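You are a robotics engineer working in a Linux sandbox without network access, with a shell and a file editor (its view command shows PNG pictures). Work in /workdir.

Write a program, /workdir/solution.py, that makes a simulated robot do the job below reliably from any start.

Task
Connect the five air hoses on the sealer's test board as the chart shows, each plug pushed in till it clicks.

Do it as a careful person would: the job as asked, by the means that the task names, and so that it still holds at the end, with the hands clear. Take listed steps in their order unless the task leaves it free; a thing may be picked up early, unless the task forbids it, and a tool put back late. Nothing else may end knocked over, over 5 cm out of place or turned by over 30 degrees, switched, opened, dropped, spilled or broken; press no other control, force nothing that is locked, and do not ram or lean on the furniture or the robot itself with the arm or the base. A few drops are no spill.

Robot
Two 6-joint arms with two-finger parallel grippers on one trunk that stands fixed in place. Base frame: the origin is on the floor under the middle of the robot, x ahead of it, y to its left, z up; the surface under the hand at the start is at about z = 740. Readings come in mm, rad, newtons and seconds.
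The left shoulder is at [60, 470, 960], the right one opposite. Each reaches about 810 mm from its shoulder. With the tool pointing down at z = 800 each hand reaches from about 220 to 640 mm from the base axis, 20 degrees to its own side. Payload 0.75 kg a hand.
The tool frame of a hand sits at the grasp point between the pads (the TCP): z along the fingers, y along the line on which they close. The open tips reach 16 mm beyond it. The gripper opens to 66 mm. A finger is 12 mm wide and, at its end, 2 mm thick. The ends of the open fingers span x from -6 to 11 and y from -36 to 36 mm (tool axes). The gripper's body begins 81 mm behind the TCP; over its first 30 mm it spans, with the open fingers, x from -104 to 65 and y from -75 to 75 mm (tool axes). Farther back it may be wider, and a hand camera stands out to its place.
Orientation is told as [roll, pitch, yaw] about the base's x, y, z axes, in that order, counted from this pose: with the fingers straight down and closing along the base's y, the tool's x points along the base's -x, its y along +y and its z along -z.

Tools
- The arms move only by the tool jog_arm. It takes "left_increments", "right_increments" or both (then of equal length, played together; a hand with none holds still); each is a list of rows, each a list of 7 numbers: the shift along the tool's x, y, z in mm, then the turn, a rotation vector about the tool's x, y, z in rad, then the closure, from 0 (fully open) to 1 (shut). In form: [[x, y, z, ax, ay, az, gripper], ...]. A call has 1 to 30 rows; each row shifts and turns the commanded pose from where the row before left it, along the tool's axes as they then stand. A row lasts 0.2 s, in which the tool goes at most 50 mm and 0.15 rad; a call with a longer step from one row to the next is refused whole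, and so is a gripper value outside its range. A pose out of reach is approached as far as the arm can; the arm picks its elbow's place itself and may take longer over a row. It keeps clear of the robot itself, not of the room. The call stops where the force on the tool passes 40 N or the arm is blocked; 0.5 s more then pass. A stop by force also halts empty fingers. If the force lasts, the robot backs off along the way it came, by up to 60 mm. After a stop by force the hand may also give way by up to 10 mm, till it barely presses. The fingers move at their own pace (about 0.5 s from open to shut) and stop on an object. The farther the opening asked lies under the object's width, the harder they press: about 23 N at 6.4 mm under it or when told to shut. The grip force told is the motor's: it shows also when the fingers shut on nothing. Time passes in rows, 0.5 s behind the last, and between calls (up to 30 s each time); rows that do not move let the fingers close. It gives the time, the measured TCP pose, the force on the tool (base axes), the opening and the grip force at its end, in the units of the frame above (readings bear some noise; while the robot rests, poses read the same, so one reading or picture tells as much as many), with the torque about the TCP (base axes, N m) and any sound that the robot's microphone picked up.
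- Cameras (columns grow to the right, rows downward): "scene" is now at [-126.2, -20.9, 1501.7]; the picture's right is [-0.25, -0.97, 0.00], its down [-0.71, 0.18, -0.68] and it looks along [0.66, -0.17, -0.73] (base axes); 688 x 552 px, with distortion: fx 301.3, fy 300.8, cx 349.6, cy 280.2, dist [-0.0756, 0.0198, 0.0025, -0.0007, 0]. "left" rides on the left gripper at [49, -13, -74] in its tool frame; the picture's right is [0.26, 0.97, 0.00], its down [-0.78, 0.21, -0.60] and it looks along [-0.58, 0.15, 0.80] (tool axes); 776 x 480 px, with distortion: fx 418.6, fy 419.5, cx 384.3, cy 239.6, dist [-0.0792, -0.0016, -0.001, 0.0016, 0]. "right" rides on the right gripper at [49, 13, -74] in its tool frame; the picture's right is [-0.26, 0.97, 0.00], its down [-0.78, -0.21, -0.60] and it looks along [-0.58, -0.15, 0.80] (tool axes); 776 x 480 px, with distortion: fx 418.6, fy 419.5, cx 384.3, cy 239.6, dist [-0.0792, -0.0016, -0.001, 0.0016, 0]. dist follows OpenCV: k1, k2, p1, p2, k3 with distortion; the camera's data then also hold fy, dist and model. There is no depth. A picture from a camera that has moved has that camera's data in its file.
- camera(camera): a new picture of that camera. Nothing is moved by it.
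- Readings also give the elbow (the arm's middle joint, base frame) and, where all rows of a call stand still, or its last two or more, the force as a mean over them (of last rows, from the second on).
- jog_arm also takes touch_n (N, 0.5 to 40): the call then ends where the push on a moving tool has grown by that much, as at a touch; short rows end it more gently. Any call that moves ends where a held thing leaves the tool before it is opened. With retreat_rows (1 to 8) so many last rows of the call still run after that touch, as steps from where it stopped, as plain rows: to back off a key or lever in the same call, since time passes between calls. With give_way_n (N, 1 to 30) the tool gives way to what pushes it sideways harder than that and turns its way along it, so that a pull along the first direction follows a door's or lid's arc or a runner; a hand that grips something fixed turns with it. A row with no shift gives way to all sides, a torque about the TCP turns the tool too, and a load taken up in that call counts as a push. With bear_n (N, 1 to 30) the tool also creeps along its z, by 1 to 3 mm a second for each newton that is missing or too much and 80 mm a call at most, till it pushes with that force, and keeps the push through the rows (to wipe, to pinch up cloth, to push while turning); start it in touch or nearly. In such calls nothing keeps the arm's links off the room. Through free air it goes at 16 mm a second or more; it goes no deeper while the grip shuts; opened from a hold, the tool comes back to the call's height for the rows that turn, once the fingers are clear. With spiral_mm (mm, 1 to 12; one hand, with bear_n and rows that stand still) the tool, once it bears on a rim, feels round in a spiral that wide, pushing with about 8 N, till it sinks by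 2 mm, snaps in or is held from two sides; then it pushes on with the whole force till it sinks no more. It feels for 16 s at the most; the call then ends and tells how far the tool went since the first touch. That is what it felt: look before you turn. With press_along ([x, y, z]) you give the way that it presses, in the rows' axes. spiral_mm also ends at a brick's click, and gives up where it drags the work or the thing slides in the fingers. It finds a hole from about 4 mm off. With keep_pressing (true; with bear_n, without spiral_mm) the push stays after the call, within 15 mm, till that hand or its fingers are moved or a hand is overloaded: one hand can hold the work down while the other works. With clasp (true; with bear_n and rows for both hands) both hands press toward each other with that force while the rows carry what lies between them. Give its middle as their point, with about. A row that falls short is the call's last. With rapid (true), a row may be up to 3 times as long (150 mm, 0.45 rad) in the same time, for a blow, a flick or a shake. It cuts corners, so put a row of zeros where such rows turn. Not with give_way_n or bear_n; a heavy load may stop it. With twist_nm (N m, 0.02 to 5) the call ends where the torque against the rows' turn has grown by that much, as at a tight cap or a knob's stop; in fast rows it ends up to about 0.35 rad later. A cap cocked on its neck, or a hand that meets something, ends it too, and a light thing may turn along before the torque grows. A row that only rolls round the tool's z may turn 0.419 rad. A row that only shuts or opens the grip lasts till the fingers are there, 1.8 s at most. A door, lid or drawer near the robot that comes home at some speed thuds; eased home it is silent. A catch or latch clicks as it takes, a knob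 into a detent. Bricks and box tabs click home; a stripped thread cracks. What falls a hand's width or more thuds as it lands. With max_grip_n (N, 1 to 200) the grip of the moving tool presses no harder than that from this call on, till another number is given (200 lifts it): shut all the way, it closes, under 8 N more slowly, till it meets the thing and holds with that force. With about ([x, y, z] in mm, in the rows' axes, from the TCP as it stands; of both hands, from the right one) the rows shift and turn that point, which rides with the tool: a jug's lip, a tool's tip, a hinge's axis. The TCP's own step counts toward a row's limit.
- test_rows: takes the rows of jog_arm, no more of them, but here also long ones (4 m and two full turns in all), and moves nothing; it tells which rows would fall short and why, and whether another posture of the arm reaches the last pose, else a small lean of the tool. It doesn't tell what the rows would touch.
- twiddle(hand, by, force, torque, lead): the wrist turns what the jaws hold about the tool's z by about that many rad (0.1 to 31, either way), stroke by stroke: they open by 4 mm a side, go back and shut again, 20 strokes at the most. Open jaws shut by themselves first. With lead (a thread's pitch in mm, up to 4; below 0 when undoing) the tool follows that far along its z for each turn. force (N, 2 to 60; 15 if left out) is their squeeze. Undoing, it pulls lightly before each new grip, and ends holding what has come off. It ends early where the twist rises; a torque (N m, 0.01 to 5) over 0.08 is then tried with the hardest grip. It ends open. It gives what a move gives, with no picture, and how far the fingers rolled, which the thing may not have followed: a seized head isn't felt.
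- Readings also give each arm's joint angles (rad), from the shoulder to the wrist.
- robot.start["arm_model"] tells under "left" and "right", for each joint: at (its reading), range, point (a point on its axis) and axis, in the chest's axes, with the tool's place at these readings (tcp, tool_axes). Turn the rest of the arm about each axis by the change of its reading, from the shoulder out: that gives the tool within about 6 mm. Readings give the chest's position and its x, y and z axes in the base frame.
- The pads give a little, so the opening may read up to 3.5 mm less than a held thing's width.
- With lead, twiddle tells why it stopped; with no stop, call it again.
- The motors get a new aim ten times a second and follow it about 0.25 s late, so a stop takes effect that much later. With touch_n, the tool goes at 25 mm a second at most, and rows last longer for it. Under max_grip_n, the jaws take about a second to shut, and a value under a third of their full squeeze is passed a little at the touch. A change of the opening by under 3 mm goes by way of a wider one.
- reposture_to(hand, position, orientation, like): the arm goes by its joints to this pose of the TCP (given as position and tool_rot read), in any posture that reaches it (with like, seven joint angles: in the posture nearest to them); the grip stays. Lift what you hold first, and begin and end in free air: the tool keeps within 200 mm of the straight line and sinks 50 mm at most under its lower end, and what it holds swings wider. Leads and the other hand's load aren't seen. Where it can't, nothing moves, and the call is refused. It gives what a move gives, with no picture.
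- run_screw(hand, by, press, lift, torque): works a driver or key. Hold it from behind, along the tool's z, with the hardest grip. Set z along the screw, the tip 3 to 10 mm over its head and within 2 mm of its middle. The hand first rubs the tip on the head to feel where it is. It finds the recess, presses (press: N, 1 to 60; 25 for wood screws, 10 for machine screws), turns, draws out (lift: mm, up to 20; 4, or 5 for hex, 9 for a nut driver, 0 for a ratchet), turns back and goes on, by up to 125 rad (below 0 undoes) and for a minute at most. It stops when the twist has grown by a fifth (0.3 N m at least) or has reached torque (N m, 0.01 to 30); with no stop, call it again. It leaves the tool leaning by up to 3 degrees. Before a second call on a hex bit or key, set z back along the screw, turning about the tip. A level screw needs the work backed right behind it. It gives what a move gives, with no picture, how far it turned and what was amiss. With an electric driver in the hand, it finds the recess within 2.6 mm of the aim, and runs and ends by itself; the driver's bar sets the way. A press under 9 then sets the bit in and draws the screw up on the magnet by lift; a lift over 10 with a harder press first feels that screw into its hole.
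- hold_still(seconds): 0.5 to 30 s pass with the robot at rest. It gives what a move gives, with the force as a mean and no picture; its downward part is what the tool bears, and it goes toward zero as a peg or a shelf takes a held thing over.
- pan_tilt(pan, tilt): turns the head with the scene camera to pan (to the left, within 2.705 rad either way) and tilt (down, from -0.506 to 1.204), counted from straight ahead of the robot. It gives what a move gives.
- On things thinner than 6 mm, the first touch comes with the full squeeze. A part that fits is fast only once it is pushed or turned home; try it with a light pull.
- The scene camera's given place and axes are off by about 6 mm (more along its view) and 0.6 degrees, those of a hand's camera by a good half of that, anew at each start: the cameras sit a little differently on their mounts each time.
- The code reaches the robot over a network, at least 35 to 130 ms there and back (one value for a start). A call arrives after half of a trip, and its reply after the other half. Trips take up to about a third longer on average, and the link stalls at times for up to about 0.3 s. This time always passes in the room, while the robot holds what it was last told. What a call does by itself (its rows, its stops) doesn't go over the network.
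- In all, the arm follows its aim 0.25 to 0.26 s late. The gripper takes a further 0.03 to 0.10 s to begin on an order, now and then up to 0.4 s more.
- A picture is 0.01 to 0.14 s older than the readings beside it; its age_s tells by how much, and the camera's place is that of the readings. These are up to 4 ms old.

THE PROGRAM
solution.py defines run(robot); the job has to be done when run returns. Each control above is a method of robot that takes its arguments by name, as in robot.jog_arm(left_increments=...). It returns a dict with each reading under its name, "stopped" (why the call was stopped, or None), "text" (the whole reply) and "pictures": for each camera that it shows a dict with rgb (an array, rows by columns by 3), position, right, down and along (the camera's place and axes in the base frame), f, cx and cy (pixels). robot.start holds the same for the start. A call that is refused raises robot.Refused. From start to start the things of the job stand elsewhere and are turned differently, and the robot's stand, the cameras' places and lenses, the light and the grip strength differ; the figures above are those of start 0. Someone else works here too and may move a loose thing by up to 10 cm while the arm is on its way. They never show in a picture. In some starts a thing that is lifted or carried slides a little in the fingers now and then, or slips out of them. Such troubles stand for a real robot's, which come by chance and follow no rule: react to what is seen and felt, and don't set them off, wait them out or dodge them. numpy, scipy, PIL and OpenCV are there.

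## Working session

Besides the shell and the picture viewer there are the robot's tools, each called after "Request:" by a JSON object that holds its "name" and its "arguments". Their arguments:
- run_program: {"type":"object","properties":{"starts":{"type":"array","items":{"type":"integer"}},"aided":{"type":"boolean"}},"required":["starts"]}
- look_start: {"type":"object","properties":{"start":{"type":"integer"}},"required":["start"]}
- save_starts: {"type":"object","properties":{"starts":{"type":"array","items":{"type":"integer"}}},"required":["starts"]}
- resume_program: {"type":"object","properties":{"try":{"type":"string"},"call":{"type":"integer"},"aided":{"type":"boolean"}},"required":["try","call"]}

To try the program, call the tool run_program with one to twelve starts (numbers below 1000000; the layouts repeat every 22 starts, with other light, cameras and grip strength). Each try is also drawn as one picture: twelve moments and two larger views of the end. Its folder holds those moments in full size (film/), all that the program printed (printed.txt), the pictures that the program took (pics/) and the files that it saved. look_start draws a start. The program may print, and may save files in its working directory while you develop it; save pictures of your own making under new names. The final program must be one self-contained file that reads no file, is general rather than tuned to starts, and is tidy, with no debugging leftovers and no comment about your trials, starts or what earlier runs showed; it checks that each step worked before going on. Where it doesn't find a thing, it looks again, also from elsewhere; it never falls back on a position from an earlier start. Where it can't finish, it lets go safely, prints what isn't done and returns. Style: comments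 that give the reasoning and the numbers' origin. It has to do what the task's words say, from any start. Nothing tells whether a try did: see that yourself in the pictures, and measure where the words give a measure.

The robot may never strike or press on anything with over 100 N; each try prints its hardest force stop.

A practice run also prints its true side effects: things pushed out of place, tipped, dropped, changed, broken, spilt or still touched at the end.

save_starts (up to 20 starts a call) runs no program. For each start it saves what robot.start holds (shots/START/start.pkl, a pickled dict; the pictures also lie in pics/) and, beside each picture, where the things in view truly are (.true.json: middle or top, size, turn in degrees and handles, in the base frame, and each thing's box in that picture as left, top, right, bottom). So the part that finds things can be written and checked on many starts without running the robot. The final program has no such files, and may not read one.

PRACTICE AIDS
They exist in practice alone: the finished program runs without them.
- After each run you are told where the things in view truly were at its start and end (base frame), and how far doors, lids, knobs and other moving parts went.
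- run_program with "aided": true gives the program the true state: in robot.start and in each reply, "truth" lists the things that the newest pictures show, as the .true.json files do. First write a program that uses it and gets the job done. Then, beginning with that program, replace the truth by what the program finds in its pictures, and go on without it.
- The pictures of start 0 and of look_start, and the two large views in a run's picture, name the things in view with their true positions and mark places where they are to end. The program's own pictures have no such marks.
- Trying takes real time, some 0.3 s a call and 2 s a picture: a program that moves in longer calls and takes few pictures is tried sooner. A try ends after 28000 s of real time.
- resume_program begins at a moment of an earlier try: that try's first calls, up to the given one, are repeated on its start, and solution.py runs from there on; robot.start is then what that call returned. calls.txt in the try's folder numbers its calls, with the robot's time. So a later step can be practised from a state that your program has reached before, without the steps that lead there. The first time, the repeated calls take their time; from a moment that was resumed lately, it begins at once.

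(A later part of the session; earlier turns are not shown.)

Request:
{"name": "run_program", "arguments": {"starts": [146146,307913,476368,128725,139044,833959,667200,116585,777840,155725,394250]}}

```text
start 146146: the program ran to its end; ended at 645 s after 443 calls; force stops 0; side effects: none; picture: runs/044_start146146/film.png
truly, at the start (base frame, mm): black air hose middle [381.0, -165.0, 744.0]; black hose plug middle [376.0, -17.0, 747.0], turned 117.0 degrees; black hose plug middle [386.0, -313.0, 747.0], turned 102.0 degrees; blue air hose middle [338.0, 79.0, 743.0]; blue hose plug middle [357.0, 256.0, 747.0], turned 94.0 degrees; blue hose plug middle [319.0, -98.0, 747.0], turned 117.0 degrees; red air hose middle [295.0, -382.0, 743.0]; red hose plug middle [283.0, -204.0, 747.0], turned 112.0 degrees; red hose plug middle [307.0, -560.0, 747.0], turned 114.0 degrees; yellow air hose middle [288.0, 145.0, 743.0]; yellow hose plug middle [316.0, 321.0, 747.0], turned 105.0 degrees; yellow hose plug middle [260.0, -31.0, 747.0], turned 92.0 degrees; green air hose middle [354.0, -409.0, 743.0]; green hose plug middle [339.0, -232.0, 747.0], turned 109.0 degrees; green hose plug middle [368.0, -587.0, 747.0], turned 112.0 degrees
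truly, at the end (base frame, mm): black air hose middle [558.0, -134.0, 822.0]; black hose plug middle [495.0, -130.0, 797.0], turned -3.0 degrees; black hose plug middle [595.0, -160.0, 803.0], turned -102.0 degrees; blue air hose middle [561.0, -9.0, 882.0]; blue hose plug middle [570.0, 50.0, 803.0], turned 31.0 degrees; blue hose plug middle [495.0, -50.0, 797.0], turned 167.0 degrees; red air hose middle [521.0, -11.0, 830.0]; red hose plug middle [495.0, -90.0, 797.0], turned -4.0 degrees; red hose plug middle [570.0, 100.0, 803.0], turned -160.0 degrees; yellow air hose middle [557.0, -261.0, 871.0]; yellow hose plug middle [570.0, -360.0, 803.0], turned -1.0 degrees; yellow hose plug middle [495.0, -170.0, 797.0], turned -179.0 degrees; green air hose middle [567.0, -251.0, 876.0]; green hose plug middle [495.0, -210.0, 797.0], turned -3.0 degrees; green hose plug middle [570.0, -310.0, 803.0], turned -156.0 degrees
All five hoses are connected.

start 307913: the program ran to its end; ended at 693 s after 459 calls; force stops 0; side effects: none; picture: runs/044_start307913/film.png
truly, at the start (base frame, mm): black air hose middle [340.0, -129.0, 744.0]; black hose plug middle [333.0, 19.0, 747.0], turned 118.0 degrees; black hose plug middle [347.0, -277.0, 747.0], turned 103.0 degrees; blue air hose middle [308.0, 158.0, 743.0]; blue hose plug middle [323.0, 336.0, 747.0], turned 95.0 degrees; blue hose plug middle [292.0, -19.0, 747.0], turned 118.0 degrees; red air hose middle [306.0, -397.0, 743.0]; red hose plug middle [303.0, -219.0, 747.0], turned 109.0 degrees; red hose plug middle [310.0, -575.0, 747.0], turned 111.0 degrees; yellow air hose middle [253.0, 160.0, 743.0]; yellow hose plug middle [275.0, 337.0, 747.0], turned 107.0 degrees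; yellow hose plug middle [230.0, -16.0, 747.0], turned 94.0 degrees; green air hose middle [235.0, -295.0, 743.0]; green hose plug middle [257.0, -119.0, 747.0], turned 97.0 degrees; air line chart middle [740.0, -137.0, 873.0], turned -94.0 degrees
truly, at the end (base frame, mm): black air hose middle [507.0, -87.0, 875.0]; black hose plug middle [445.0, -80.0, 797.0], turned -4.0 degrees; black hose plug middle [545.0, -110.0, 803.0], turned -146.0 degrees; blue air hose middle [510.0, 46.0, 883.0]; blue hose plug middle [520.0, 100.0, 803.0], turned -2.0 degrees; blue hose plug middle [445.0, 0.0, 797.0], turned 178.0 degrees; red air hose middle [470.0, 35.0, 842.0]; red hose plug middle [520.0, 150.0, 803.0], turned -131.0 degrees; red hose plug middle [445.0, -40.0, 797.0], turned 14.0 degrees; yellow air hose middle [503.0, -214.0, 875.0]; yellow hose plug middle [521.0, -310.0, 803.0], turned -12.0 degrees; yellow hose plug middle [445.0, -120.0, 797.0], turned 164.0 degrees; green air hose middle [512.0, -201.0, 882.0]; green hose plug middle [445.0, -160.0, 797.0], turned 13.0 degrees; green hose plug middle [520.0, -260.0, 803.0], turned -178.0 degrees
All five hoses are connected.

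start 476368: the program ran to its end; ended at 715 s after 465 calls; force stops 0; side effects: none; picture: runs/044_start476368/film.png
truly, at the start (base frame, mm): black air hose middle [381.0, -53.0, 744.0]; black hose plug middle [389.0, 95.0, 747.0], turned 112.0 degrees; black hose plug middle [372.0, -201.0, 747.0], turned 97.0 degrees; blue air hose middle [328.0, 119.0, 743.0]; blue hose plug middle [338.0, 297.0, 747.0], turned 96.0 degrees; blue hose plug middle [318.0, -58.0, 747.0], turned 120.0 degrees; red air hose middle [289.0, -312.0, 743.0]; red hose plug middle [298.0, -134.0, 747.0], turned 105.0 degrees; red hose plug middle [281.0, -490.0, 747.0], turned 107.0 degrees; yellow air hose middle [386.0, 165.0, 743.0]; yellow hose plug middle [412.0, 341.0, 747.0], turned 105.0 degrees; yellow hose plug middle [359.0, -11.0, 747.0], turned 93.0 degrees; green air hose middle [347.0, -285.0, 743.0]; green hose plug middle [350.0, -107.0, 747.0], turned 103.0 degrees; green hose plug middle [344.0, -463.0, 747.0], turned 106.0 degrees; air line chart middle [797.0, -160.0, 873.0], turned -85.0 degrees
truly, at the end (base frame, mm): black air hose middle [556.0, -68.0, 865.0]; black hose plug middle [595.0, -110.0, 803.0], turned 127.0 degrees; black hose plug middle [495.0, -80.0, 797.0], turned -176.0 degrees; blue air hose middle [563.0, 47.0, 880.0]; blue hose plug middle [570.0, 100.0, 803.0], turned 37.0 degrees; blue hose plug middle [495.0, 0.0, 797.0], turned -178.0 degrees; red air hose middle [522.0, 36.0, 835.0]; red hose plug middle [570.0, 150.0, 803.0], turned 83.0 degrees; red hose plug middle [495.0, -40.0, 797.0], turned 177.0 degrees; yellow air hose middle [557.0, -207.0, 871.0]; yellow hose plug middle [570.0,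 -310.0, 803.0], turned 17.0 degrees; yellow hose plug middle [495.0, -120.0, 797.0], turned -161.0 degrees; green air hose middle [567.0, -203.0, 877.0]; green hose plug middle [495.0, -160.0, 797.0], turned -2.0 degrees; green hose plug middle [570.0, -260.0, 803.0], turned -165.0 degrees
All five hoses are connected.

start 128725: the program ran to its end; ended at 699 s after 444 calls; force stops 0; side effects: none; picture: runs/044_start128725/film.png
truly, at the start (base frame, mm): black air hose middle [340.0, 88.0, 744.0]; black hose plug middle [356.0, 235.0, 747.0], turned 109.0 degrees; black hose plug middle [324.0, -59.0, 747.0], turned 94.0 degrees; blue air hose middle [284.0, 217.0, 743.0]; blue hose plug middle [293.0, 395.0, 747.0], turned 97.0 degrees; blue hose plug middle [276.0, 39.0, 747.0], turned 120.0 degrees; red air hose middle [304.0, -298.0, 743.0]; red hose plug middle [233.0, -135.0, 747.0], turned 164.0 degrees; red hose plug middle [365.0, -465.0, 747.0], turned 142.0 degrees; yellow air hose middle [230.0, 213.0, 743.0]; yellow hose plug middle [228.0, 391.0, 747.0], turned 114.0 degrees; yellow hose plug middle [231.0, 35.0, 747.0], turned 102.0 degrees; green air hose middle [257.0, -215.0, 743.0]; green hose plug middle [249.0, -37.0, 747.0], turned 109.0 degrees; green hose plug middle [265.0, -393.0, 747.0], turned 109.0 degrees; air line chart middle [711.0, 122.0, 873.0], turned -89.0 degrees
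truly, at the end (base frame, mm): black air hose middle [502.0, 18.0, 876.0]; black hose plug middle [545.0, -10.0, 803.0], turned 103.0 degrees; black hose plug middle [445.0, 20.0, 797.0], turned -178.0 degrees; blue air hose middle [515.0, 143.0, 881.0]; blue hose plug middle [520.0, 200.0, 803.0], turned -31.0 degrees; blue hose plug middle [445.0, 100.0, 797.0], turned 177.0 degrees; red air hose middle [471.0, 136.0, 838.0]; red hose plug middle [520.0, 250.0, 803.0], turned 160.0 degrees; red hose plug middle [445.0, 60.0, 797.0], turned 98.0 degrees; yellow air hose middle [507.0, -106.0, 871.0]; yellow hose plug middle [520.0, -210.0, 803.0], turned 38.0 degrees; yellow hose plug middle [445.0, -20.0, 797.0], turned 172.0 degrees; green air hose middle [516.0, -103.0, 877.0]; green hose plug middle [445.0, -60.0, 797.0], turned 9.0 degrees; green hose plug middle [520.0, -160.0, 803.0], turned -179.0 degrees
All five hoses are connected.

start 139044: the program ran to its end; ended at 690 s after 454 calls; force stops 0; side effects: none; picture: runs/044_start139044/film.png
truly, at the start (base frame, mm): black air hose middle [391.0, -66.0, 744.0]; black hose plug middle [408.0, 81.0, 747.0], turned 108.0 degrees; black hose plug middle [373.0, -213.0, 747.0], turned 93.0 degrees; blue air hose middle [379.0, 178.0, 743.0]; blue hose plug middle [379.0, 356.0, 747.0], turned 100.0 degrees; blue hose plug middle [379.0, 0.0, 747.0], turned 123.0 degrees; red air hose middle [268.0, -297.0, 743.0]; red hose plug middle [258.0, -120.0, 747.0], turned 111.0 degrees; red hose plug middle [278.0, -475.0, 747.0], turned 113.0 degrees; yellow air hose middle [315.0, 117.0, 743.0]; yellow hose plug middle [293.0, 294.0, 747.0], turned 121.0 degrees; yellow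 hose plug middle [336.0, -59.0, 747.0], turned 108.0 degrees; green air hose middle [324.0, -204.0, 743.0]; green hose plug middle [301.0, -28.0, 747.0], turned 112.0 degrees; green hose plug middle [348.0, -380.0, 747.0], turned 114.0 degrees
truly, at the end (base frame, mm): black air hose middle [558.0, -79.0, 873.0]; black hose plug middle [495.0, -80.0, 797.0], turned -3.0 degrees; black hose plug middle [596.0, -109.0, 803.0], turned -102.0 degrees; blue air hose middle [562.0, 44.0, 882.0]; blue hose plug middle [570.0, 100.0, 803.0], turned -2.0 degrees; blue hose plug middle [495.0, 0.0, 797.0], turned 179.0 degrees; red air hose middle [522.0, 37.0, 836.0]; red hose plug middle [570.0, 150.0, 803.0], turned 59.0 degrees; red hose plug middle [495.0, -40.0, 797.0], turned 177.0 degrees; yellow air hose middle [558.0, -207.0, 870.0]; yellow hose plug middle [570.0, -310.0, 803.0], turned 20.0 degrees; yellow hose plug middle [495.0, -120.0, 797.0], turned 178.0 degrees; green air hose middle [567.0, -199.0, 876.0]; green hose plug middle [495.0, -160.0, 797.0], turned -1.0 degrees; green hose plug middle [570.0, -260.0, 803.0], turned 176.0 degrees
All five hoses are connected.

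start 833959: the program ran to its end; ended at 658 s after 430 calls; force stops 0; side effects: none; picture: runs/044_start833959/film.png
truly, at the start (base frame, mm): black air hose middle [380.0, -47.0, 745.0]; black hose plug middle [352.0, 98.0, 752.0], turned 18.0 degrees; black hose plug middle [398.0, -193.0, 747.0], turned 140.0 degrees; blue air hose middle [402.0, 200.0, 743.0]; blue hose plug middle [442.0, 372.0, 747.0], turned -11.0 degrees; blue hose plug middle [314.0, 53.0, 748.0], turned 125.0 degrees; red air hose middle [373.0, -225.0, 743.0]; red hose plug middle [346.0, -49.0, 747.0], turned 116.0 degrees; red hose plug middle [399.0, -401.0, 747.0], turned 119.0 degrees; yellow air hose middle [287.0, 87.0, 743.0]; yellow hose plug middle [304.0, 265.0, 747.0], turned 109.0 degrees; yellow hose plug middle [270.0, -90.0, 747.0], turned 96.0 degrees; green air hose middle [347.0, -303.0, 743.0]; green hose plug middle [311.0, -129.0, 747.0], turned 116.0 degrees; green hose plug middle [383.0, -477.0, 747.0], turned 118.0 degrees
truly, at the end (base frame, mm): black air hose middle [556.0, -67.0, 865.0]; black hose plug middle [595.0, -109.0, 803.0], turned 130.0 degrees; black hose plug middle [495.0, -80.0, 797.0], turned -180.0 degrees; blue air hose middle [563.0, 44.0, 881.0]; blue hose plug middle [570.0, 100.0, 803.0], turned -16.0 degrees; blue hose plug middle [495.0, 0.0, 797.0], turned -176.0 degrees; red air hose middle [521.0, 37.0, 835.0]; red hose plug middle [495.0, -40.0, 797.0], turned -1.0 degrees; red hose plug middle [570.0, 150.0, 803.0], turned -154.0 degrees; yellow air hose middle [559.0, -206.0, 869.0]; yellow hose plug middle [570.0, -310.0, 803.0], turned 23.0 degrees; yellow hose plug middle [495.0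, -120.0, 797.0], turned 178.0 degrees; green air hose middle [568.0, -202.0, 875.0]; green hose plug middle [495.0, -160.0, 797.0], turned 2.0 degrees; green hose plug middle [570.0, -260.0, 803.0], turned -163.0 degrees
All five hoses are connected.

start 667200: the program ran to its end; ended at 665 s after 433 calls; force stops 0; side effects: none; picture: runs/044_start667200/film.png
truly, at the start (base frame, mm): black air hose middle [337.0, 51.0, 744.0]; black hose plug middle [335.0, 199.0, 747.0], turned 116.0 degrees; black hose plug middle [339.0, -97.0, 747.0], turned 101.0 degrees; blue air hose middle [302.0, 266.0, 743.0]; blue hose plug middle [300.0, 444.0, 747.0], turned 100.0 degrees; blue hose plug middle [304.0, 88.0, 747.0], turned 124.0 degrees; red air hose middle [225.0, -235.0, 743.0]; red hose plug middle [218.0, -57.0, 747.0], turned 110.0 degrees; red hose plug middle [232.0, -413.0, 747.0], turned 112.0 degrees; yellow air hose middle [240.0, 268.0, 743.0]; yellow hose plug middle [233.0, 445.0, 747.0], turned 116.0 degrees; yellow hose plug middle [246.0, 90.0, 747.0], turned 104.0 degrees; green air hose middle [307.0, -222.0, 743.0]; green hose plug middle [266.0, -49.0, 747.0], turned 117.0 degrees; green hose plug middle [348.0, -396.0, 747.0], turned 120.0 degrees; air line chart middle [725.0, 74.0, 873.0], turned -91.0 degrees
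truly, at the end (base frame, mm): black air hose middle [503.0, 24.0, 873.0]; black hose plug middle [545.0, -10.0, 803.0], turned 122.0 degrees; black hose plug middle [445.0, 20.0, 797.0], turned 179.0 degrees; blue air hose middle [517.0, 139.0, 877.0]; blue hose plug middle [520.0, 200.0, 803.0], turned 18.0 degrees; blue hose plug middle [445.0, 100.0, 797.0], turned 180.0 degrees; red air hose middle [507.0, 149.0, 872.0]; red hose plug middle [445.0, 60.0, 797.0], turned 12.0 degrees; red hose plug middle [520.0, 250.0, 803.0], turned 159.0 degrees; yellow air hose middle [506.0, -106.0, 872.0]; yellow hose plug middle [520.0, -210.0, 803.0], turned 45.0 degrees; yellow hose plug middle [445.0, -20.0, 797.0], turned 161.0 degrees; green air hose middle [515.0, -103.0, 879.0]; green hose plug middle [445.0, -60.0, 797.0], turned 0.0 degrees; green hose plug middle [520.0, -160.0, 803.0], turned -169.0 degrees
All five hoses are connected.

start 116585: the program ran to its end; ended at 669 s after 439 calls; force stops 0; side effects: none; picture: runs/044_start116585/film.png
truly, at the start (base frame, mm): black air hose middle [340.0, 21.0, 744.0]; black hose plug middle [334.0, 169.0, 747.0], turned 118.0 degrees; black hose plug middle [346.0, -127.0, 747.0], turned 102.0 degrees; blue air hose middle [310.0, 284.0, 743.0]; blue hose plug middle [330.0, 461.0, 747.0], turned 93.0 degrees; blue hose plug middle [290.0, 107.0, 747.0], turned 116.0 degrees; red air hose middle [259.0, -231.0, 743.0]; red hose plug middle [235.0, -54.0, 747.0], turned 116.0 degrees; red hose plug middle [282.0, -407.0, 747.0], turned 117.0 degrees; yellow air hose middle [241.0, 228.0, 743.0]; yellow hose plug middle [244.0, 406.0, 747.0], turned 113.0 degrees; yellow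 hose plug middle [237.0, 50.0, 747.0], turned 100.0 degrees; green air hose middle [284.0, -142.0, 743.0]; green hose plug middle [315.0, 33.0, 747.0], turned 81.0 degrees; green hose plug middle [251.0, -317.0, 747.0], turned -168.0 degrees; air line chart middle [740.0, 67.0, 873.0], turned -95.0 degrees
truly, at the end (base frame, mm): black air hose middle [504.0, 82.0, 865.0]; black hose plug middle [545.0, 40.0, 803.0], turned 155.0 degrees; black hose plug middle [445.0, 70.0, 797.0], turned -173.0 degrees; blue air hose middle [518.0, 193.0, 876.0]; blue hose plug middle [520.0, 250.0, 803.0], turned -17.0 degrees; blue hose plug middle [445.0, 150.0, 797.0], turned 178.0 degrees; red air hose middle [508.0, 195.0, 870.0]; red hose plug middle [445.0, 110.0, 797.0], turned 19.0 degrees; red hose plug middle [520.0, 300.0, 803.0], turned 125.0 degrees; yellow air hose middle [505.0, -58.0, 873.0]; yellow hose plug middle [520.0, -160.0, 803.0], turned 37.0 degrees; yellow hose plug middle [445.0, 30.0, 797.0], turned 162.0 degrees; green air hose middle [515.0, -54.0, 879.0]; green hose plug middle [445.0, -10.0, 797.0], turned 2.0 degrees; green hose plug middle [520.0, -110.0, 803.0], turned 129.0 degrees
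All five hoses are connected.

start 777840: the program ran to its end; ended at 643 s after 426 calls; force stops 0; side effects: none; picture: runs/044_start777840/film.png
truly, at the start (base frame, mm): black air hose middle [483.0, -72.0, 749.0]; black hose plug middle [562.0, 51.0, 755.0], turned 142.0 degrees; black hose plug middle [431.0, -210.0, 747.0], turned -17.0 degrees; blue air hose middle [414.0, 70.0, 743.0]; blue hose plug middle [429.0, 247.0, 747.0], turned 102.0 degrees; blue hose plug middle [401.0, -107.0, 747.0], turned 119.0 degrees; red air hose middle [315.0, -352.0, 743.0]; red hose plug middle [314.0, -174.0, 747.0], turned 108.0 degrees; red hose plug middle [317.0, -530.0, 747.0], turned 110.0 degrees; yellow air hose middle [352.0, 146.0, 743.0]; yellow hose plug middle [358.0, 324.0, 747.0], turned 112.0 degrees; yellow hose plug middle [347.0, -32.0, 747.0], turned 100.0 degrees; green air hose middle [405.0, -355.0, 743.0]; green hose plug middle [367.0, -181.0, 747.0], turned 117.0 degrees; green hose plug middle [444.0, -529.0, 747.0], turned 119.0 degrees
truly, at the end (base frame, mm): black air hose middle [605.0, -122.0, 869.0]; black hose plug middle [645.0, -160.0, 803.0], turned 70.0 degrees; black hose plug middle [545.0, -130.0, 797.0], turned -126.0 degrees; blue air hose middle [610.0, -4.0, 884.0]; blue hose plug middle [620.0, 50.0, 803.0], turned -22.0 degrees; blue hose plug middle [545.0, -50.0, 797.0], turned 175.0 degrees; red air hose middle [568.0, -12.0, 831.0]; red hose plug middle [545.0, -90.0, 797.0], turned -4.0 degrees; red hose plug middle [620.0, 100.0, 803.0], turned -164.0 degrees; yellow air hose middle [606.0, -259.0, 873.0]; yellow hose plug middle [620.0, -360.0, 803.0], turned 28.0 degrees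; yellow hose plug middle [545.0, -170.0, 797.0], turned 180.0 degrees; green air hose middle [614.0, -253.0, 879.0]; green hose plug middle [545.0, -210.0, 797.0], turned -1.0 degrees; green hose plug middle [620.0, -310.0, 803.0], turned -152.0 degrees
All five hoses are connected.

start 155725: the program ran to its end; ended at 695 s after 476 calls; force stops 0; side effects: none; picture: runs/044_start155725/film.png
truly, at the start (base frame, mm): black air hose middle [320.0, -9.0, 744.0]; black hose plug middle [327.0, 139.0, 747.0], turned -3.0 degrees; black hose plug middle [301.0, -155.0, 747.0], turned 171.0 degrees; blue air hose middle [327.0, 200.0, 743.0]; blue hose plug middle [357.0, 375.0, 747.0], turned 89.0 degrees; blue hose plug middle [298.0, 24.0, 747.0], turned 115.0 degrees; red air hose middle [230.0, -237.0, 743.0]; red hose plug middle [235.0, -59.0, 747.0], turned 94.0 degrees; red hose plug middle [222.0, -415.0, 747.0], turned 108.0 degrees; yellow air hose middle [257.0, 262.0, 743.0]; yellow hose plug middle [286.0, 438.0, 747.0], turned 104.0 degrees; yellow hose plug middle [228.0, 86.0, 747.0], turned 92.0 degrees; green air hose middle [325.0, -221.0, 750.0]; green hose plug middle [257.0, -57.0, 748.0], turned -145.0 degrees; green hose plug middle [367.0, -393.0, 747.0], turned 7.0 degrees
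truly, at the end (base frame, mm): black air hose middle [506.0, -27.0, 873.0]; black hose plug middle [445.0, -30.0, 797.0], turned 36.0 degrees; black hose plug middle [545.0, -60.0, 803.0], turned -106.0 degrees; blue air hose middle [515.0, 93.0, 878.0]; blue hose plug middle [520.0, 150.0, 803.0], turned -21.0 degrees; blue hose plug middle [445.0, 50.0, 797.0], turned -175.0 degrees; red air hose middle [505.0, 97.0, 872.0]; red hose plug middle [445.0, 10.0, 797.0], turned 19.0 degrees; red hose plug middle [520.0, 200.0, 803.0], turned 135.0 degrees; yellow air hose middle [477.0, -148.0, 841.0]; yellow hose plug middle [445.0, -70.0, 797.0], turned -12.0 degrees; yellow hose plug middle [520.0, -260.0, 803.0], turned 159.0 degrees; green air hose middle [518.0, -139.0, 872.0]; green hose plug middle [520.0, -210.0, 803.0], turned 83.0 degrees; green hose plug middle [445.0, -110.0, 797.0], turned -166.0 degrees
All five hoses are connected.

start 394250: the program ran to its end; ended at 668 s after 437 calls; force stops 0; side effects: none; picture: runs/044_start394250/film.png
truly, at the start (base frame, mm): black air hose middle [344.0, -85.0, 744.0]; black hose plug middle [348.0, 63.0, 747.0], turned 113.0 degrees; black hose plug middle [339.0, -233.0, 747.0], turned 98.0 degrees; blue air hose middle [299.0, 263.0, 745.0]; blue hose plug middle [292.0, 441.0, 747.0], turned 3.0 degrees; blue hose plug middle [295.0, 85.0, 747.0], turned 178.0 degrees; red air hose middle [233.0, -279.0, 743.0]; red hose plug middle [219.0, -102.0, 747.0], turned 113.0 degrees; red hose plug middle [249.0, -456.0, 747.0], turned 115.0 degrees; yellow air hose middle [290.0, 244.0, 743.0]; yellow hose plug middle [339.0, 415.0, 747.0], turned 117.0 degrees; yellow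 hose plug middle [239.0, 74.0, 747.0], turned 99.0 degrees; green air hose middle [305.0, -227.0, 743.0]; green hose plug middle [284.0, -50.0, 747.0], turned 111.0 degrees; green hose plug middle [326.0, -403.0, 747.0], turned 114.0 degrees; air line chart middle [751.0, -27.0, 873.0], turned -94.0 degrees
truly, at the end (base frame, mm): black air hose middle [506.0, -39.0, 876.0]; black hose plug middle [445.0, -30.0, 797.0], turned 1.0 degrees; black hose plug middle [545.0, -60.0, 803.0], turned -131.0 degrees; blue air hose middle [516.0, 98.0, 878.0]; blue hose plug middle [520.0, 150.0, 803.0], turned 39.0 degrees; blue hose plug middle [445.0, 50.0, 797.0], turned 142.0 degrees; red air hose middle [506.0, 97.0, 872.0]; red hose plug middle [445.0, 10.0, 797.0], turned 37.0 degrees; red hose plug middle [520.0, 200.0, 803.0], turned 122.0 degrees; yellow air hose middle [476.0, -150.0, 834.0]; yellow hose plug middle [520.0, -260.0, 803.0], turned 58.0 degrees; yellow hose plug middle [445.0, -70.0, 797.0], turned 166.0 degrees; green air hose middle [514.0, -153.0, 880.0]; green hose plug middle [445.0, -110.0, 797.0], turned -2.0 degrees; green hose plug middle [520.0, -210.0, 803.0], turned -171.0 degrees
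All five hoses are connected.
```

```bash
cd /workdir && md5sum solution.py tmp/final_v4.py && wc -l solution.py
```

```text
aab1f355392abb10e30df8dc322e5152  solution.py
aab1f355392abb10e30df8dc322e5152  tmp/final_v4.py
2077 solution.py
```

Request:
{"name": "run_program", "arguments": {"starts": [643445,906302,798151,177356,508875,765946,83507,584800,842069,875356,767755]}}

```text
start 643445: the program ran to its end; ended at 672 s after 438 calls; force stops 0; side effects: none; picture: runs/045_start643445/film.png
truly, at the start (base frame, mm): black air hose middle [335.0, -231.0, 744.0]; black hose plug middle [351.0, -84.0, 747.0], turned 109.0 degrees; black hose plug middle [318.0, -378.0, 747.0], turned 67.0 degrees; blue air hose middle [312.0, 111.0, 743.0]; blue hose plug middle [326.0, 288.0, 747.0], turned 95.0 degrees; blue hose plug middle [296.0, -67.0, 747.0], turned 118.0 degrees; red air hose middle [308.0, -421.0, 743.0]; red hose plug middle [256.0, -251.0, 747.0], turned 125.0 degrees; red hose plug middle [361.0, -591.0, 747.0], turned 127.0 degrees; yellow air hose middle [239.0, 36.0, 743.0]; yellow hose plug middle [268.0, 211.0, 747.0], turned 104.0 degrees; green air hose middle [368.0, -435.0, 744.0]; green hose plug middle [307.0, -268.0, 747.0], turned -75.0 degrees; green hose plug middle [433.0, -601.0, 747.0], turned 125.0 degrees
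truly, at the end (base frame, mm): black air hose middle [508.0, -129.0, 873.0]; black hose plug middle [445.0, -130.0, 797.0], turned 0.0 degrees; black hose plug middle [545.0, -160.0, 803.0], turned -100.0 degrees; blue air hose middle [511.0, -6.0, 882.0]; blue hose plug middle [520.0, 50.0, 803.0], turned -18.0 degrees; blue hose plug middle [445.0, -50.0, 797.0], turned 177.0 degrees; red air hose middle [472.0, -12.0, 835.0]; red hose plug middle [445.0, -90.0, 797.0], turned -2.0 degrees; red hose plug middle [520.0, 100.0, 803.0], turned -152.0 degrees; yellow air hose middle [509.0, -258.0, 871.0]; yellow hose plug middle [521.0, -360.0, 803.0], turned 53.0 degrees; yellow hose plug middle [445.0, -170.0, 797.0], turned 142.0 degrees; green air hose middle [517.0, -252.0, 876.0]; green hose plug middle [445.0, -210.0, 797.0], turned 6.0 degrees; green hose plug middle [520.0, -310.0, 803.0], turned -152.0 degrees
All five hoses are connected.

start 906302: the program ran to its end; ended at 722 s after 460 calls; force stops 0; side effects: none; picture: runs/045_start906302/film.png
truly, at the start (base frame, mm): black air hose middle [369.0, 0.0, 744.0]; black hose plug middle [365.0, 148.0, 747.0], turned 114.0 degrees; black hose plug middle [373.0, -148.0, 747.0], turned 101.0 degrees; blue air hose middle [358.0, 210.0, 743.0]; blue hose plug middle [365.0, 388.0, 747.0], turned 98.0 degrees; blue hose plug middle [350.0, 33.0, 747.0], turned 119.0 degrees; red air hose middle [267.0, -260.0, 743.0]; red hose plug middle [272.0, -82.0, 747.0], turned 106.0 degrees; red hose plug middle [263.0, -438.0, 747.0], turned 108.0 degrees; yellow air hose middle [265.0, 212.0, 743.0]; yellow hose plug middle [266.0, 390.0, 747.0], turned 114.0 degrees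; yellow hose plug middle [265.0, 34.0, 747.0], turned 101.0 degrees; green air hose middle [360.0, -207.0, 743.0]; green hose plug middle [357.0, -29.0, 747.0], turned 105.0 degrees; green hose plug middle [363.0, -385.0, 747.0], turned 108.0 degrees; air line chart middle [762.0, -134.0, 873.0], turned -92.0 degrees
truly, at the end (base frame, mm): black air hose middle [554.0, -20.0, 868.0]; black hose plug middle [595.0, -60.0, 803.0], turned 145.0 degrees; black hose plug middle [495.0, -30.0, 797.0], turned -178.0 degrees; blue air hose middle [561.0, 94.0, 882.0]; blue hose plug middle [570.0, 150.0, 803.0], turned 31.0 degrees; blue hose plug middle [495.0, 50.0, 797.0], turned 178.0 degrees; red air hose middle [520.0, 85.0, 840.0]; red hose plug middle [569.0, 200.0, 803.0], turned 65.0 degrees; red hose plug middle [495.0, 10.0, 797.0], turned -178.0 degrees; yellow air hose middle [556.0, -159.0, 872.0]; yellow hose plug middle [570.0, -260.0, 803.0], turned 18.0 degrees; yellow hose plug middle [495.0, -70.0, 797.0], turned 179.0 degrees; green air hose middle [566.0, -153.0, 878.0]; green hose plug middle [495.0, -110.0, 797.0], turned -2.0 degrees; green hose plug middle [570.0, -210.0, 803.0], turned -133.0 degrees
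All five hoses are connected.

start 798151: the program ran to its end; ended at 691 s after 454 calls; force stops 0; side effects: none; picture: runs/045_start798151/film.png
truly, at the start (base frame, mm): black air hose middle [396.0, -159.0, 744.0]; black hose plug middle [388.0, -11.0, 747.0], turned 118.0 degrees; black hose plug middle [404.0, -306.0, 747.0], turned 103.0 degrees; blue air hose middle [361.0, 66.0, 743.0]; blue hose plug middle [361.0, 244.0, 747.0], turned 90.0 degrees; blue hose plug middle [363.0, -112.0, 747.0], turned 115.0 degrees; red air hose middle [366.0, -414.0, 743.0]; red hose plug middle [311.0, -245.0, 747.0], turned 126.0 degrees; red hose plug middle [423.0, -583.0, 747.0], turned 128.0 degrees; yellow air hose middle [379.0, 136.0, 745.0]; yellow hose plug middle [427.0, 304.0, 747.0], turned -3.0 degrees; yellow hose plug middle [308.0, -27.0, 747.0], turned 162.0 degrees; green air hose middle [317.0, -340.0, 743.0]; green hose plug middle [263.0, -170.0, 747.0], turned 122.0 degrees; green hose plug middle [371.0, -509.0, 747.0], turned 124.0 degrees
truly, at the end (base frame, mm): black air hose middle [558.0, -132.0, 873.0]; black hose plug middle [495.0, -130.0, 797.0], turned -3.0 degrees; black hose plug middle [595.0, -160.0, 803.0], turned -119.0 degrees; blue air hose middle [563.0, -10.0, 880.0]; blue hose plug middle [570.0, 50.0, 803.0], turned -4.0 degrees; blue hose plug middle [495.0, -50.0, 797.0], turned 167.0 degrees; red air hose middle [521.0, -13.0, 835.0]; red hose plug middle [495.0, -90.0, 797.0], turned -3.0 degrees; red hose plug middle [570.0, 100.0, 803.0], turned -165.0 degrees; yellow air hose middle [556.0, -258.0, 872.0]; yellow hose plug middle [570.0, -360.0, 803.0], turned 30.0 degrees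; yellow hose plug middle [495.0, -170.0, 797.0], turned 177.0 degrees; green air hose middle [564.0, -263.0, 878.0]; green hose plug middle [495.0, -210.0, 797.0], turned 1.0 degrees; green hose plug middle [570.0, -310.0, 803.0], turned 163.0 degrees
All five hoses are connected.

start 177356: the program ran to its end; ended at 770 s after 507 calls; force stops 0; side effects: none; picture: runs/045_start177356/film.png
truly, at the start (base frame, mm): black air hose middle [397.0, -66.0, 744.0]; black hose plug middle [386.0, 82.0, 747.0], turned 119.0 degrees; black hose plug middle [408.0, -214.0, 747.0], turned 104.0 degrees; blue air hose middle [327.0, 170.0, 743.0]; blue hose plug middle [321.0, 348.0, 747.0], turned 102.0 degrees; blue hose plug middle [333.0, -7.0, 747.0], turned 125.0 degrees; red air hose middle [275.0, -353.0, 743.0]; red hose plug middle [282.0, -176.0, 747.0], turned 106.0 degrees; red hose plug middle [269.0, -531.0, 747.0], turned 108.0 degrees; yellow air hose middle [292.0, 156.0, 743.0]; yellow hose plug middle [282.0, 334.0, 747.0], turned 117.0 degrees; yellow hose plug middle [302.0, -22.0, 747.0], turned 105.0 degrees; green air hose middle [350.0, -304.0, 743.0]; green hose plug middle [342.0, -126.0, 747.0], turned 107.0 degrees; green hose plug middle [358.0, -482.0, 747.0], turned 109.0 degrees
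truly, at the end (base frame, mm): black air hose middle [556.0, -66.0, 864.0]; black hose plug middle [595.0, -110.0, 803.0], turned 132.0 degrees; black hose plug middle [495.0, -80.0, 797.0], turned -179.0 degrees; blue air hose middle [565.0, 35.0, 878.0]; blue hose plug middle [570.0, 100.0, 803.0], turned -44.0 degrees; blue hose plug middle [495.0, 0.0, 797.0], turned -178.0 degrees; red air hose middle [521.0, 39.0, 832.0]; red hose plug middle [570.0, 150.0, 803.0], turned 72.0 degrees; red hose plug middle [495.0, -40.0, 797.0], turned 180.0 degrees; yellow air hose middle [556.0, -210.0, 872.0]; yellow hose plug middle [570.0, -310.0, 803.0], turned 0.0 degrees; yellow hose plug middle [495.0, -120.0, 797.0], turned -179.0 degrees; green air hose middle [565.0, -201.0, 879.0]; green hose plug middle [495.0, -160.0, 797.0], turned 3.0 degrees; green hose plug middle [570.0, -260.0, 803.0], turned -161.0 degrees
All five hoses are connected.

start 508875: the program ran to its end; ended at 661 s after 434 calls; force stops 0; side effects: none; picture: runs/045_start508875/film.png
truly, at the start (base frame, mm): black air hose middle [315.0, 109.0, 744.0]; black hose plug middle [311.0, 257.0, 747.0], turned 117.0 degrees; black hose plug middle [319.0, -39.0, 747.0], turned 101.0 degrees; blue air hose middle [279.0, 266.0, 743.0]; blue hose plug middle [274.0, 444.0, 747.0], turned 101.0 degrees; blue hose plug middle [284.0, 88.0, 747.0], turned 124.0 degrees; red air hose middle [241.0, -180.0, 743.0]; red hose plug middle [257.0, -3.0, 747.0], turned 103.0 degrees; red hose plug middle [226.0, -358.0, 747.0], turned 105.0 degrees; yellow hose plug middle [220.0, 351.0, 747.0], turned 113.0 degrees; green air hose middle [307.0, -152.0, 743.0];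 green hose plug middle [292.0, 26.0, 747.0], turned 109.0 degrees; green hose plug middle [323.0, -329.0, 747.0], turned 112.0 degrees
truly, at the end (base frame, mm): black air hose middle [505.0, 74.0, 872.0]; black hose plug middle [545.0, 40.0, 803.0], turned 90.0 degrees; black hose plug middle [445.0, 70.0, 797.0], turned -158.0 degrees; blue air hose middle [517.0, 192.0, 876.0]; blue hose plug middle [520.0, 250.0, 803.0], turned 35.0 degrees; blue hose plug middle [445.0, 150.0, 797.0], turned -178.0 degrees; red air hose middle [508.0, 196.0, 870.0]; red hose plug middle [445.0, 110.0, 797.0], turned 9.0 degrees; red hose plug middle [520.0, 300.0, 803.0], turned 145.0 degrees; yellow air hose middle [507.0, -56.0, 871.0]; yellow hose plug middle [520.0, -160.0, 803.0], turned 47.0 degrees; yellow hose plug middle [445.0, 30.0, 797.0], turned 162.0 degrees; green air hose middle [516.0, -53.0, 877.0]; green hose plug middle [445.0, -10.0, 797.0], turned 0.0 degrees; green hose plug middle [520.0, -110.0, 803.0], turned -169.0 degrees
All five hoses are connected.

start 765946: the program ran to its end; ended at 665 s after 451 calls; force stops 0; side effects: none; picture: runs/045_start765946/film.png
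truly, at the start (base frame, mm): black air hose middle [351.0, -142.0, 744.0]; black hose plug middle [346.0, 6.0, 747.0], turned 119.0 degrees; black hose plug middle [356.0, -290.0, 747.0], turned 87.0 degrees; blue air hose middle [332.0, 119.0, 743.0]; blue hose plug middle [348.0, 296.0, 747.0], turned 94.0 degrees; blue hose plug middle [315.0, -58.0, 747.0], turned 118.0 degrees; red air hose middle [262.0, -383.0, 743.0]; red hose plug middle [341.0, -226.0, 747.0], turned 36.0 degrees; red hose plug middle [234.0, -553.0, 747.0], turned 141.0 degrees; yellow air hose middle [259.0, 203.0, 743.0]; yellow hose plug middle [287.0, 379.0, 747.0], turned 105.0 degrees; yellow hose plug middle [231.0, 27.0, 747.0], turned 92.0 degrees; green air hose middle [293.0, -297.0, 745.0]; green hose plug middle [256.0, -123.0, 747.0], turned 143.0 degrees; green hose plug middle [326.0, -472.0, 747.0], turned 81.0 degrees
truly, at the end (base frame, mm): black air hose middle [507.0, -88.0, 876.0]; black hose plug middle [445.0, -80.0, 797.0], turned -3.0 degrees; black hose plug middle [545.0, -110.0, 803.0], turned -139.0 degrees; blue air hose middle [508.0, 47.0, 884.0]; blue hose plug middle [519.0, 100.0, 803.0], turned -1.0 degrees; blue hose plug middle [445.0, 0.0, 797.0], turned 178.0 degrees; red air hose middle [470.0, 36.0, 839.0]; red hose plug middle [445.0, -40.0, 797.0], turned 2.0 degrees; red hose plug middle [520.0, 150.0, 803.0], turned -163.0 degrees; yellow air hose middle [505.0, -210.0, 874.0]; yellow hose plug middle [520.0, -310.0, 803.0], turned 19.0 degrees; yellow hose plug middle [445.0, -120.0, 797.0], turned 170.0 degrees; green air hose middle [514.0, -201.0, 879.0]; green hose plug middle [445.0, -160.0, 797.0], turned 2.0 degrees; green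 hose plug middle [520.0, -260.0, 803.0], turned -168.0 degrees
All five hoses are connected.

start 83507: the program ran to its end; ended at 657 s after 438 calls; force stops 0; side effects: none; picture: runs/045_start83507/film.png
truly, at the start (base frame, mm): black air hose middle [377.0, -160.0, 744.0]; black hose plug middle [383.0, -12.0, 747.0], turned 113.0 degrees; black hose plug middle [372.0, -308.0, 747.0], turned 98.0 degrees; blue air hose middle [384.0, 185.0, 743.0]; blue hose plug middle [423.0, 359.0, 747.0], turned 87.0 degrees; blue hose plug middle [343.0, 12.0, 747.0], turned 110.0 degrees; red air hose middle [346.0, -310.0, 743.0]; red hose plug middle [296.0, -140.0, 747.0], turned 96.0 degrees; red hose plug middle [394.0, -481.0, 747.0], turned 107.0 degrees; yellow air hose middle [324.0, 120.0, 743.0]; yellow hose plug middle [370.0, 292.0, 747.0], turned 99.0 degrees; yellow hose plug middle [278.0, -52.0, 747.0], turned 86.0 degrees; green air hose middle [321.0, -317.0, 745.0]; green hose plug middle [356.0, -143.0, 747.0], turned 172.0 degrees; green hose plug middle [310.0, -492.0, 747.0], turned 8.0 degrees
truly, at the end (base frame, mm): black air hose middle [558.0, -78.0, 872.0]; black hose plug middle [495.0, -80.0, 797.0], turned -1.0 degrees; black hose plug middle [595.0, -109.0, 803.0], turned -111.0 degrees; blue air hose middle [562.0, 42.0, 882.0]; blue hose plug middle [570.0, 100.0, 803.0], turned -15.0 degrees; blue hose plug middle [495.0, 0.0, 797.0], turned 180.0 degrees; red air hose middle [521.0, 39.0, 833.0]; red hose plug middle [570.0, 150.0, 803.0], turned 57.0 degrees; red hose plug middle [495.0, -40.0, 797.0], turned 177.0 degrees; yellow air hose middle [559.0, -209.0, 870.0]; yellow hose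 plug middle [571.0, -310.0, 803.0], turned 1.0 degrees; yellow hose plug middle [495.0, -120.0, 797.0], turned -178.0 degrees; green air hose middle [568.0, -202.0, 876.0]; green hose plug middle [495.0, -160.0, 797.0], turned -15.0 degrees; green hose plug middle [570.0, -260.0, 803.0], turned -165.0 degrees
All five hoses are connected.

start 584800: the program ran to its end; ended at 720 s after 459 calls; force stops 0; side effects: none; picture: runs/045_start584800/film.png
truly, at the start (base frame, mm): black air hose middle [348.0, -54.0, 744.0]; black hose plug middle [357.0, 93.0, 747.0], turned 112.0 degrees; black hose plug middle [339.0, -202.0, 747.0], turned 96.0 degrees; blue air hose middle [304.0, 219.0, 743.0]; blue hose plug middle [300.0, 397.0, 747.0], turned 101.0 degrees; blue hose plug middle [307.0, 41.0, 747.0], turned 124.0 degrees; red air hose middle [303.0, -284.0, 744.0]; red hose plug middle [248.0, -115.0, 747.0], turned 13.0 degrees; red hose plug middle [351.0, -454.0, 747.0], turned -173.0 degrees; yellow air hose middle [216.0, 170.0, 743.0]; yellow hose plug middle [222.0, -8.0, 747.0], turned 104.0 degrees; green air hose middle [301.0, -279.0, 744.0]; green hose plug middle [291.0, -103.0, 747.0], turned 12.0 degrees; green hose plug middle [309.0, -456.0, 747.0], turned -169.0 degrees; air line chart middle [723.0, -52.0, 873.0], turned -85.0 degrees
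truly, at the end (base frame, mm): black air hose middle [508.0, -31.0, 873.0]; black hose plug middle [445.0, -30.0, 797.0], turned 1.0 degrees; black hose plug middle [545.0, -60.0, 803.0], turned -112.0 degrees; blue air hose middle [516.0, 92.0, 879.0]; blue hose plug middle [520.0, 150.0, 803.0], turned -30.0 degrees; blue hose plug middle [445.0, 50.0, 797.0], turned -179.0 degrees; red air hose middle [471.0, 84.0, 842.0]; red hose plug middle [520.0, 200.0, 803.0], turned -132.0 degrees; red hose plug middle [445.0, 10.0, 797.0], turned 32.0 degrees; yellow air hose middle [507.0, -155.0, 870.0]; yellow hose plug middle [520.0, -259.0, 803.0], turned 56.0 degrees; yellow hose plug middle [445.0, -70.0, 797.0], turned 160.0 degrees; green air hose middle [518.0, -151.0, 877.0]; green hose plug middle [445.0, -110.0, 797.0], turned -4.0 degrees; green hose plug middle [520.0, -210.0, 803.0], turned -148.0 degrees
All five hoses are connected.

start 842069: the program ran to its end; ended at 692 s after 439 calls; force stops 0; side effects: none; picture: runs/045_start842069/film.png
truly, at the start (base frame, mm): black air hose middle [345.0, -71.0, 744.0]; black hose plug middle [381.0, 73.0, 747.0], turned 25.0 degrees; black hose plug middle [302.0, -212.0, 747.0], turned 164.0 degrees; blue air hose middle [354.0, 234.0, 743.0]; blue hose plug middle [362.0, 412.0, 747.0], turned 97.0 degrees; blue hose plug middle [346.0, 56.0, 747.0], turned 121.0 degrees; red air hose middle [292.0, -178.0, 743.0]; red hose plug middle [318.0, -2.0, 747.0], turned 97.0 degrees; red hose plug middle [268.0, -355.0, 747.0], turned 100.0 degrees; yellow air hose middle [281.0, 192.0, 743.0]; yellow hose plug middle [291.0, 370.0, 747.0], turned 111.0 degrees; yellow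 hose plug middle [271.0, 14.0, 747.0], turned 98.0 degrees; green air hose middle [341.0, -272.0, 744.0]; green hose plug middle [254.0, -120.0, 747.0], turned 37.0 degrees; green hose plug middle [390.0, -442.0, 747.0], turned -168.0 degrees
truly, at the end (base frame, mm): black air hose middle [555.0, -35.0, 876.0]; black hose plug middle [495.0, -30.0, 797.0], turned 2.0 degrees; black hose plug middle [595.0, -60.0, 803.0], turned -123.0 degrees; blue air hose middle [564.0, 91.0, 879.0]; blue hose plug middle [570.0, 150.0, 803.0], turned 31.0 degrees; blue hose plug middle [495.0, 50.0, 797.0], turned 178.0 degrees; red air hose middle [555.0, 102.0, 873.0]; red hose plug middle [495.0, 10.0, 797.0], turned -19.0 degrees; red hose plug middle [570.0, 200.0, 803.0], turned -147.0 degrees; yellow air hose middle [559.0, -158.0, 868.0]; yellow hose plug middle [570.0, -260.0, 803.0], turned 37.0 degrees; yellow hose plug middle [495.0, -70.0, 797.0], turned 179.0 degrees; green air hose middle [571.0, -131.0, 851.0]; green hose plug middle [570.0, -210.0, 803.0], turned 143.0 degrees; green hose plug middle [495.0, -110.0, 797.0], turned -175.0 degrees
All five hoses are connected.

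start 875356: the program ran to its end; ended at 659 s after 438 calls; force stops 0; side effects: none; picture: runs/045_start875356/film.png
truly, at the start (base frame, mm): black air hose middle [452.0, -95.0, 744.0]; black hose plug middle [447.0, 53.0, 747.0], turned 117.0 degrees; black hose plug middle [459.0, -243.0, 747.0], turned 106.0 degrees; blue air hose middle [437.0, 111.0, 743.0]; blue hose plug middle [503.0, 274.0, 747.0], turned 43.0 degrees; blue hose plug middle [399.0, -62.0, 747.0], turned 101.0 degrees; red air hose middle [346.0, -362.0, 743.0]; red hose plug middle [347.0, -184.0, 747.0], turned 108.0 degrees; red hose plug middle [345.0, -540.0, 747.0], turned 110.0 degrees; yellow air hose middle [328.0, 55.0, 743.0]; yellow hose plug middle [318.0, 233.0, 747.0], turned 117.0 degrees; yellow hose plug middle [338.0, -123.0, 747.0], turned 105.0 degrees; green air hose middle [446.0, -365.0, 743.0]; green hose plug middle [400.0, -193.0, 747.0], turned 125.0 degrees; green hose plug middle [503.0, -532.0, 747.0], turned 140.0 degrees
truly, at the end (base frame, mm): black air hose middle [611.0, -118.0, 859.0]; black hose plug middle [645.0, -160.0, 803.0], turned 119.0 degrees; black hose plug middle [545.0, -130.0, 797.0], turned -180.0 degrees; blue air hose middle [612.0, -6.0, 881.0]; blue hose plug middle [620.0, 50.0, 803.0], turned 1.0 degrees; blue hose plug middle [545.0, -50.0, 797.0], turned 160.0 degrees; red air hose middle [569.0, -10.0, 831.0]; red hose plug middle [545.0, -90.0, 797.0], turned 3.0 degrees; red hose plug middle [620.0, 100.0, 803.0], turned -163.0 degrees; yellow air hose middle [608.0, -258.0, 870.0]; yellow hose plug middle [620.0, -360.0, 803.0], turned 18.0 degrees; yellow hose plug middle [545.0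, -170.0, 797.0], turned 175.0 degrees; green air hose middle [617.0, -250.0, 876.0]; green hose plug middle [545.0, -210.0, 797.0], turned -1.0 degrees; green hose plug middle [620.0, -310.0, 803.0], turned 164.0 degrees
All five hoses are connected.

start 767755: the program ran to its end; ended at 741 s after 478 calls; force stops 0; side effects: none; picture: runs/045_start767755/film.png
truly, at the start (base frame, mm): black air hose middle [355.0, -5.0, 744.0]; black hose plug middle [358.0, 143.0, 747.0], turned 114.0 degrees; black hose plug middle [352.0, -153.0, 747.0], turned 99.0 degrees; blue air hose middle [255.0, 113.0, 745.0]; blue hose plug middle [313.0, 276.0, 747.0], turned 156.0 degrees; blue hose plug middle [281.0, -49.0, 747.0], turned 34.0 degrees; red air hose middle [229.0, -320.0, 743.0]; red hose plug middle [234.0, -143.0, 747.0], turned 107.0 degrees; red hose plug middle [226.0, -498.0, 747.0], turned 109.0 degrees; yellow air hose middle [283.0, 173.0, 743.0]; yellow hose plug middle [254.0, 347.0, 747.0], turned 87.0 degrees; yellow hose plug middle [314.0, 0.0, 747.0], turned 77.0 degrees; green air hose middle [335.0, -377.0, 743.0]; green hose plug middle [292.0, -204.0, 747.0], turned 118.0 degrees; green hose plug middle [379.0, -549.0, 747.0], turned 121.0 degrees; air line chart middle [722.0, -50.0, 873.0], turned -92.0 degrees
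truly, at the end (base frame, mm): black air hose middle [508.0, -70.0, 867.0]; black hose plug middle [545.0, -110.0, 803.0], turned 120.0 degrees; black hose plug middle [445.0, -80.0, 797.0], turned 180.0 degrees; blue air hose middle [519.0, 27.0, 867.0]; blue hose plug middle [445.0, 0.0, 797.0], turned -17.0 degrees; blue hose plug middle [520.0, 100.0, 803.0], turned 90.0 degrees; red air hose middle [470.0, 35.0, 839.0]; red hose plug middle [445.0, -40.0, 797.0], turned 18.0 degrees; red hose plug middle [520.0, 150.0, 803.0], turned 167.0 degrees; yellow air hose middle [507.0, -207.0, 871.0]; yellow hose plug middle [520.0, -310.0, 803.0], turned 22.0 degrees; yellow hose plug middle [445.0, -120.0, 797.0], turned -180.0 degrees; green air hose middle [517.0, -201.0, 877.0]; green hose plug middle [445.0, -160.0, 797.0], turned -2.0 degrees; green hose plug middle [520.0, -260.0, 803.0], turned -173.0 degrees
All five hoses are connected.
```

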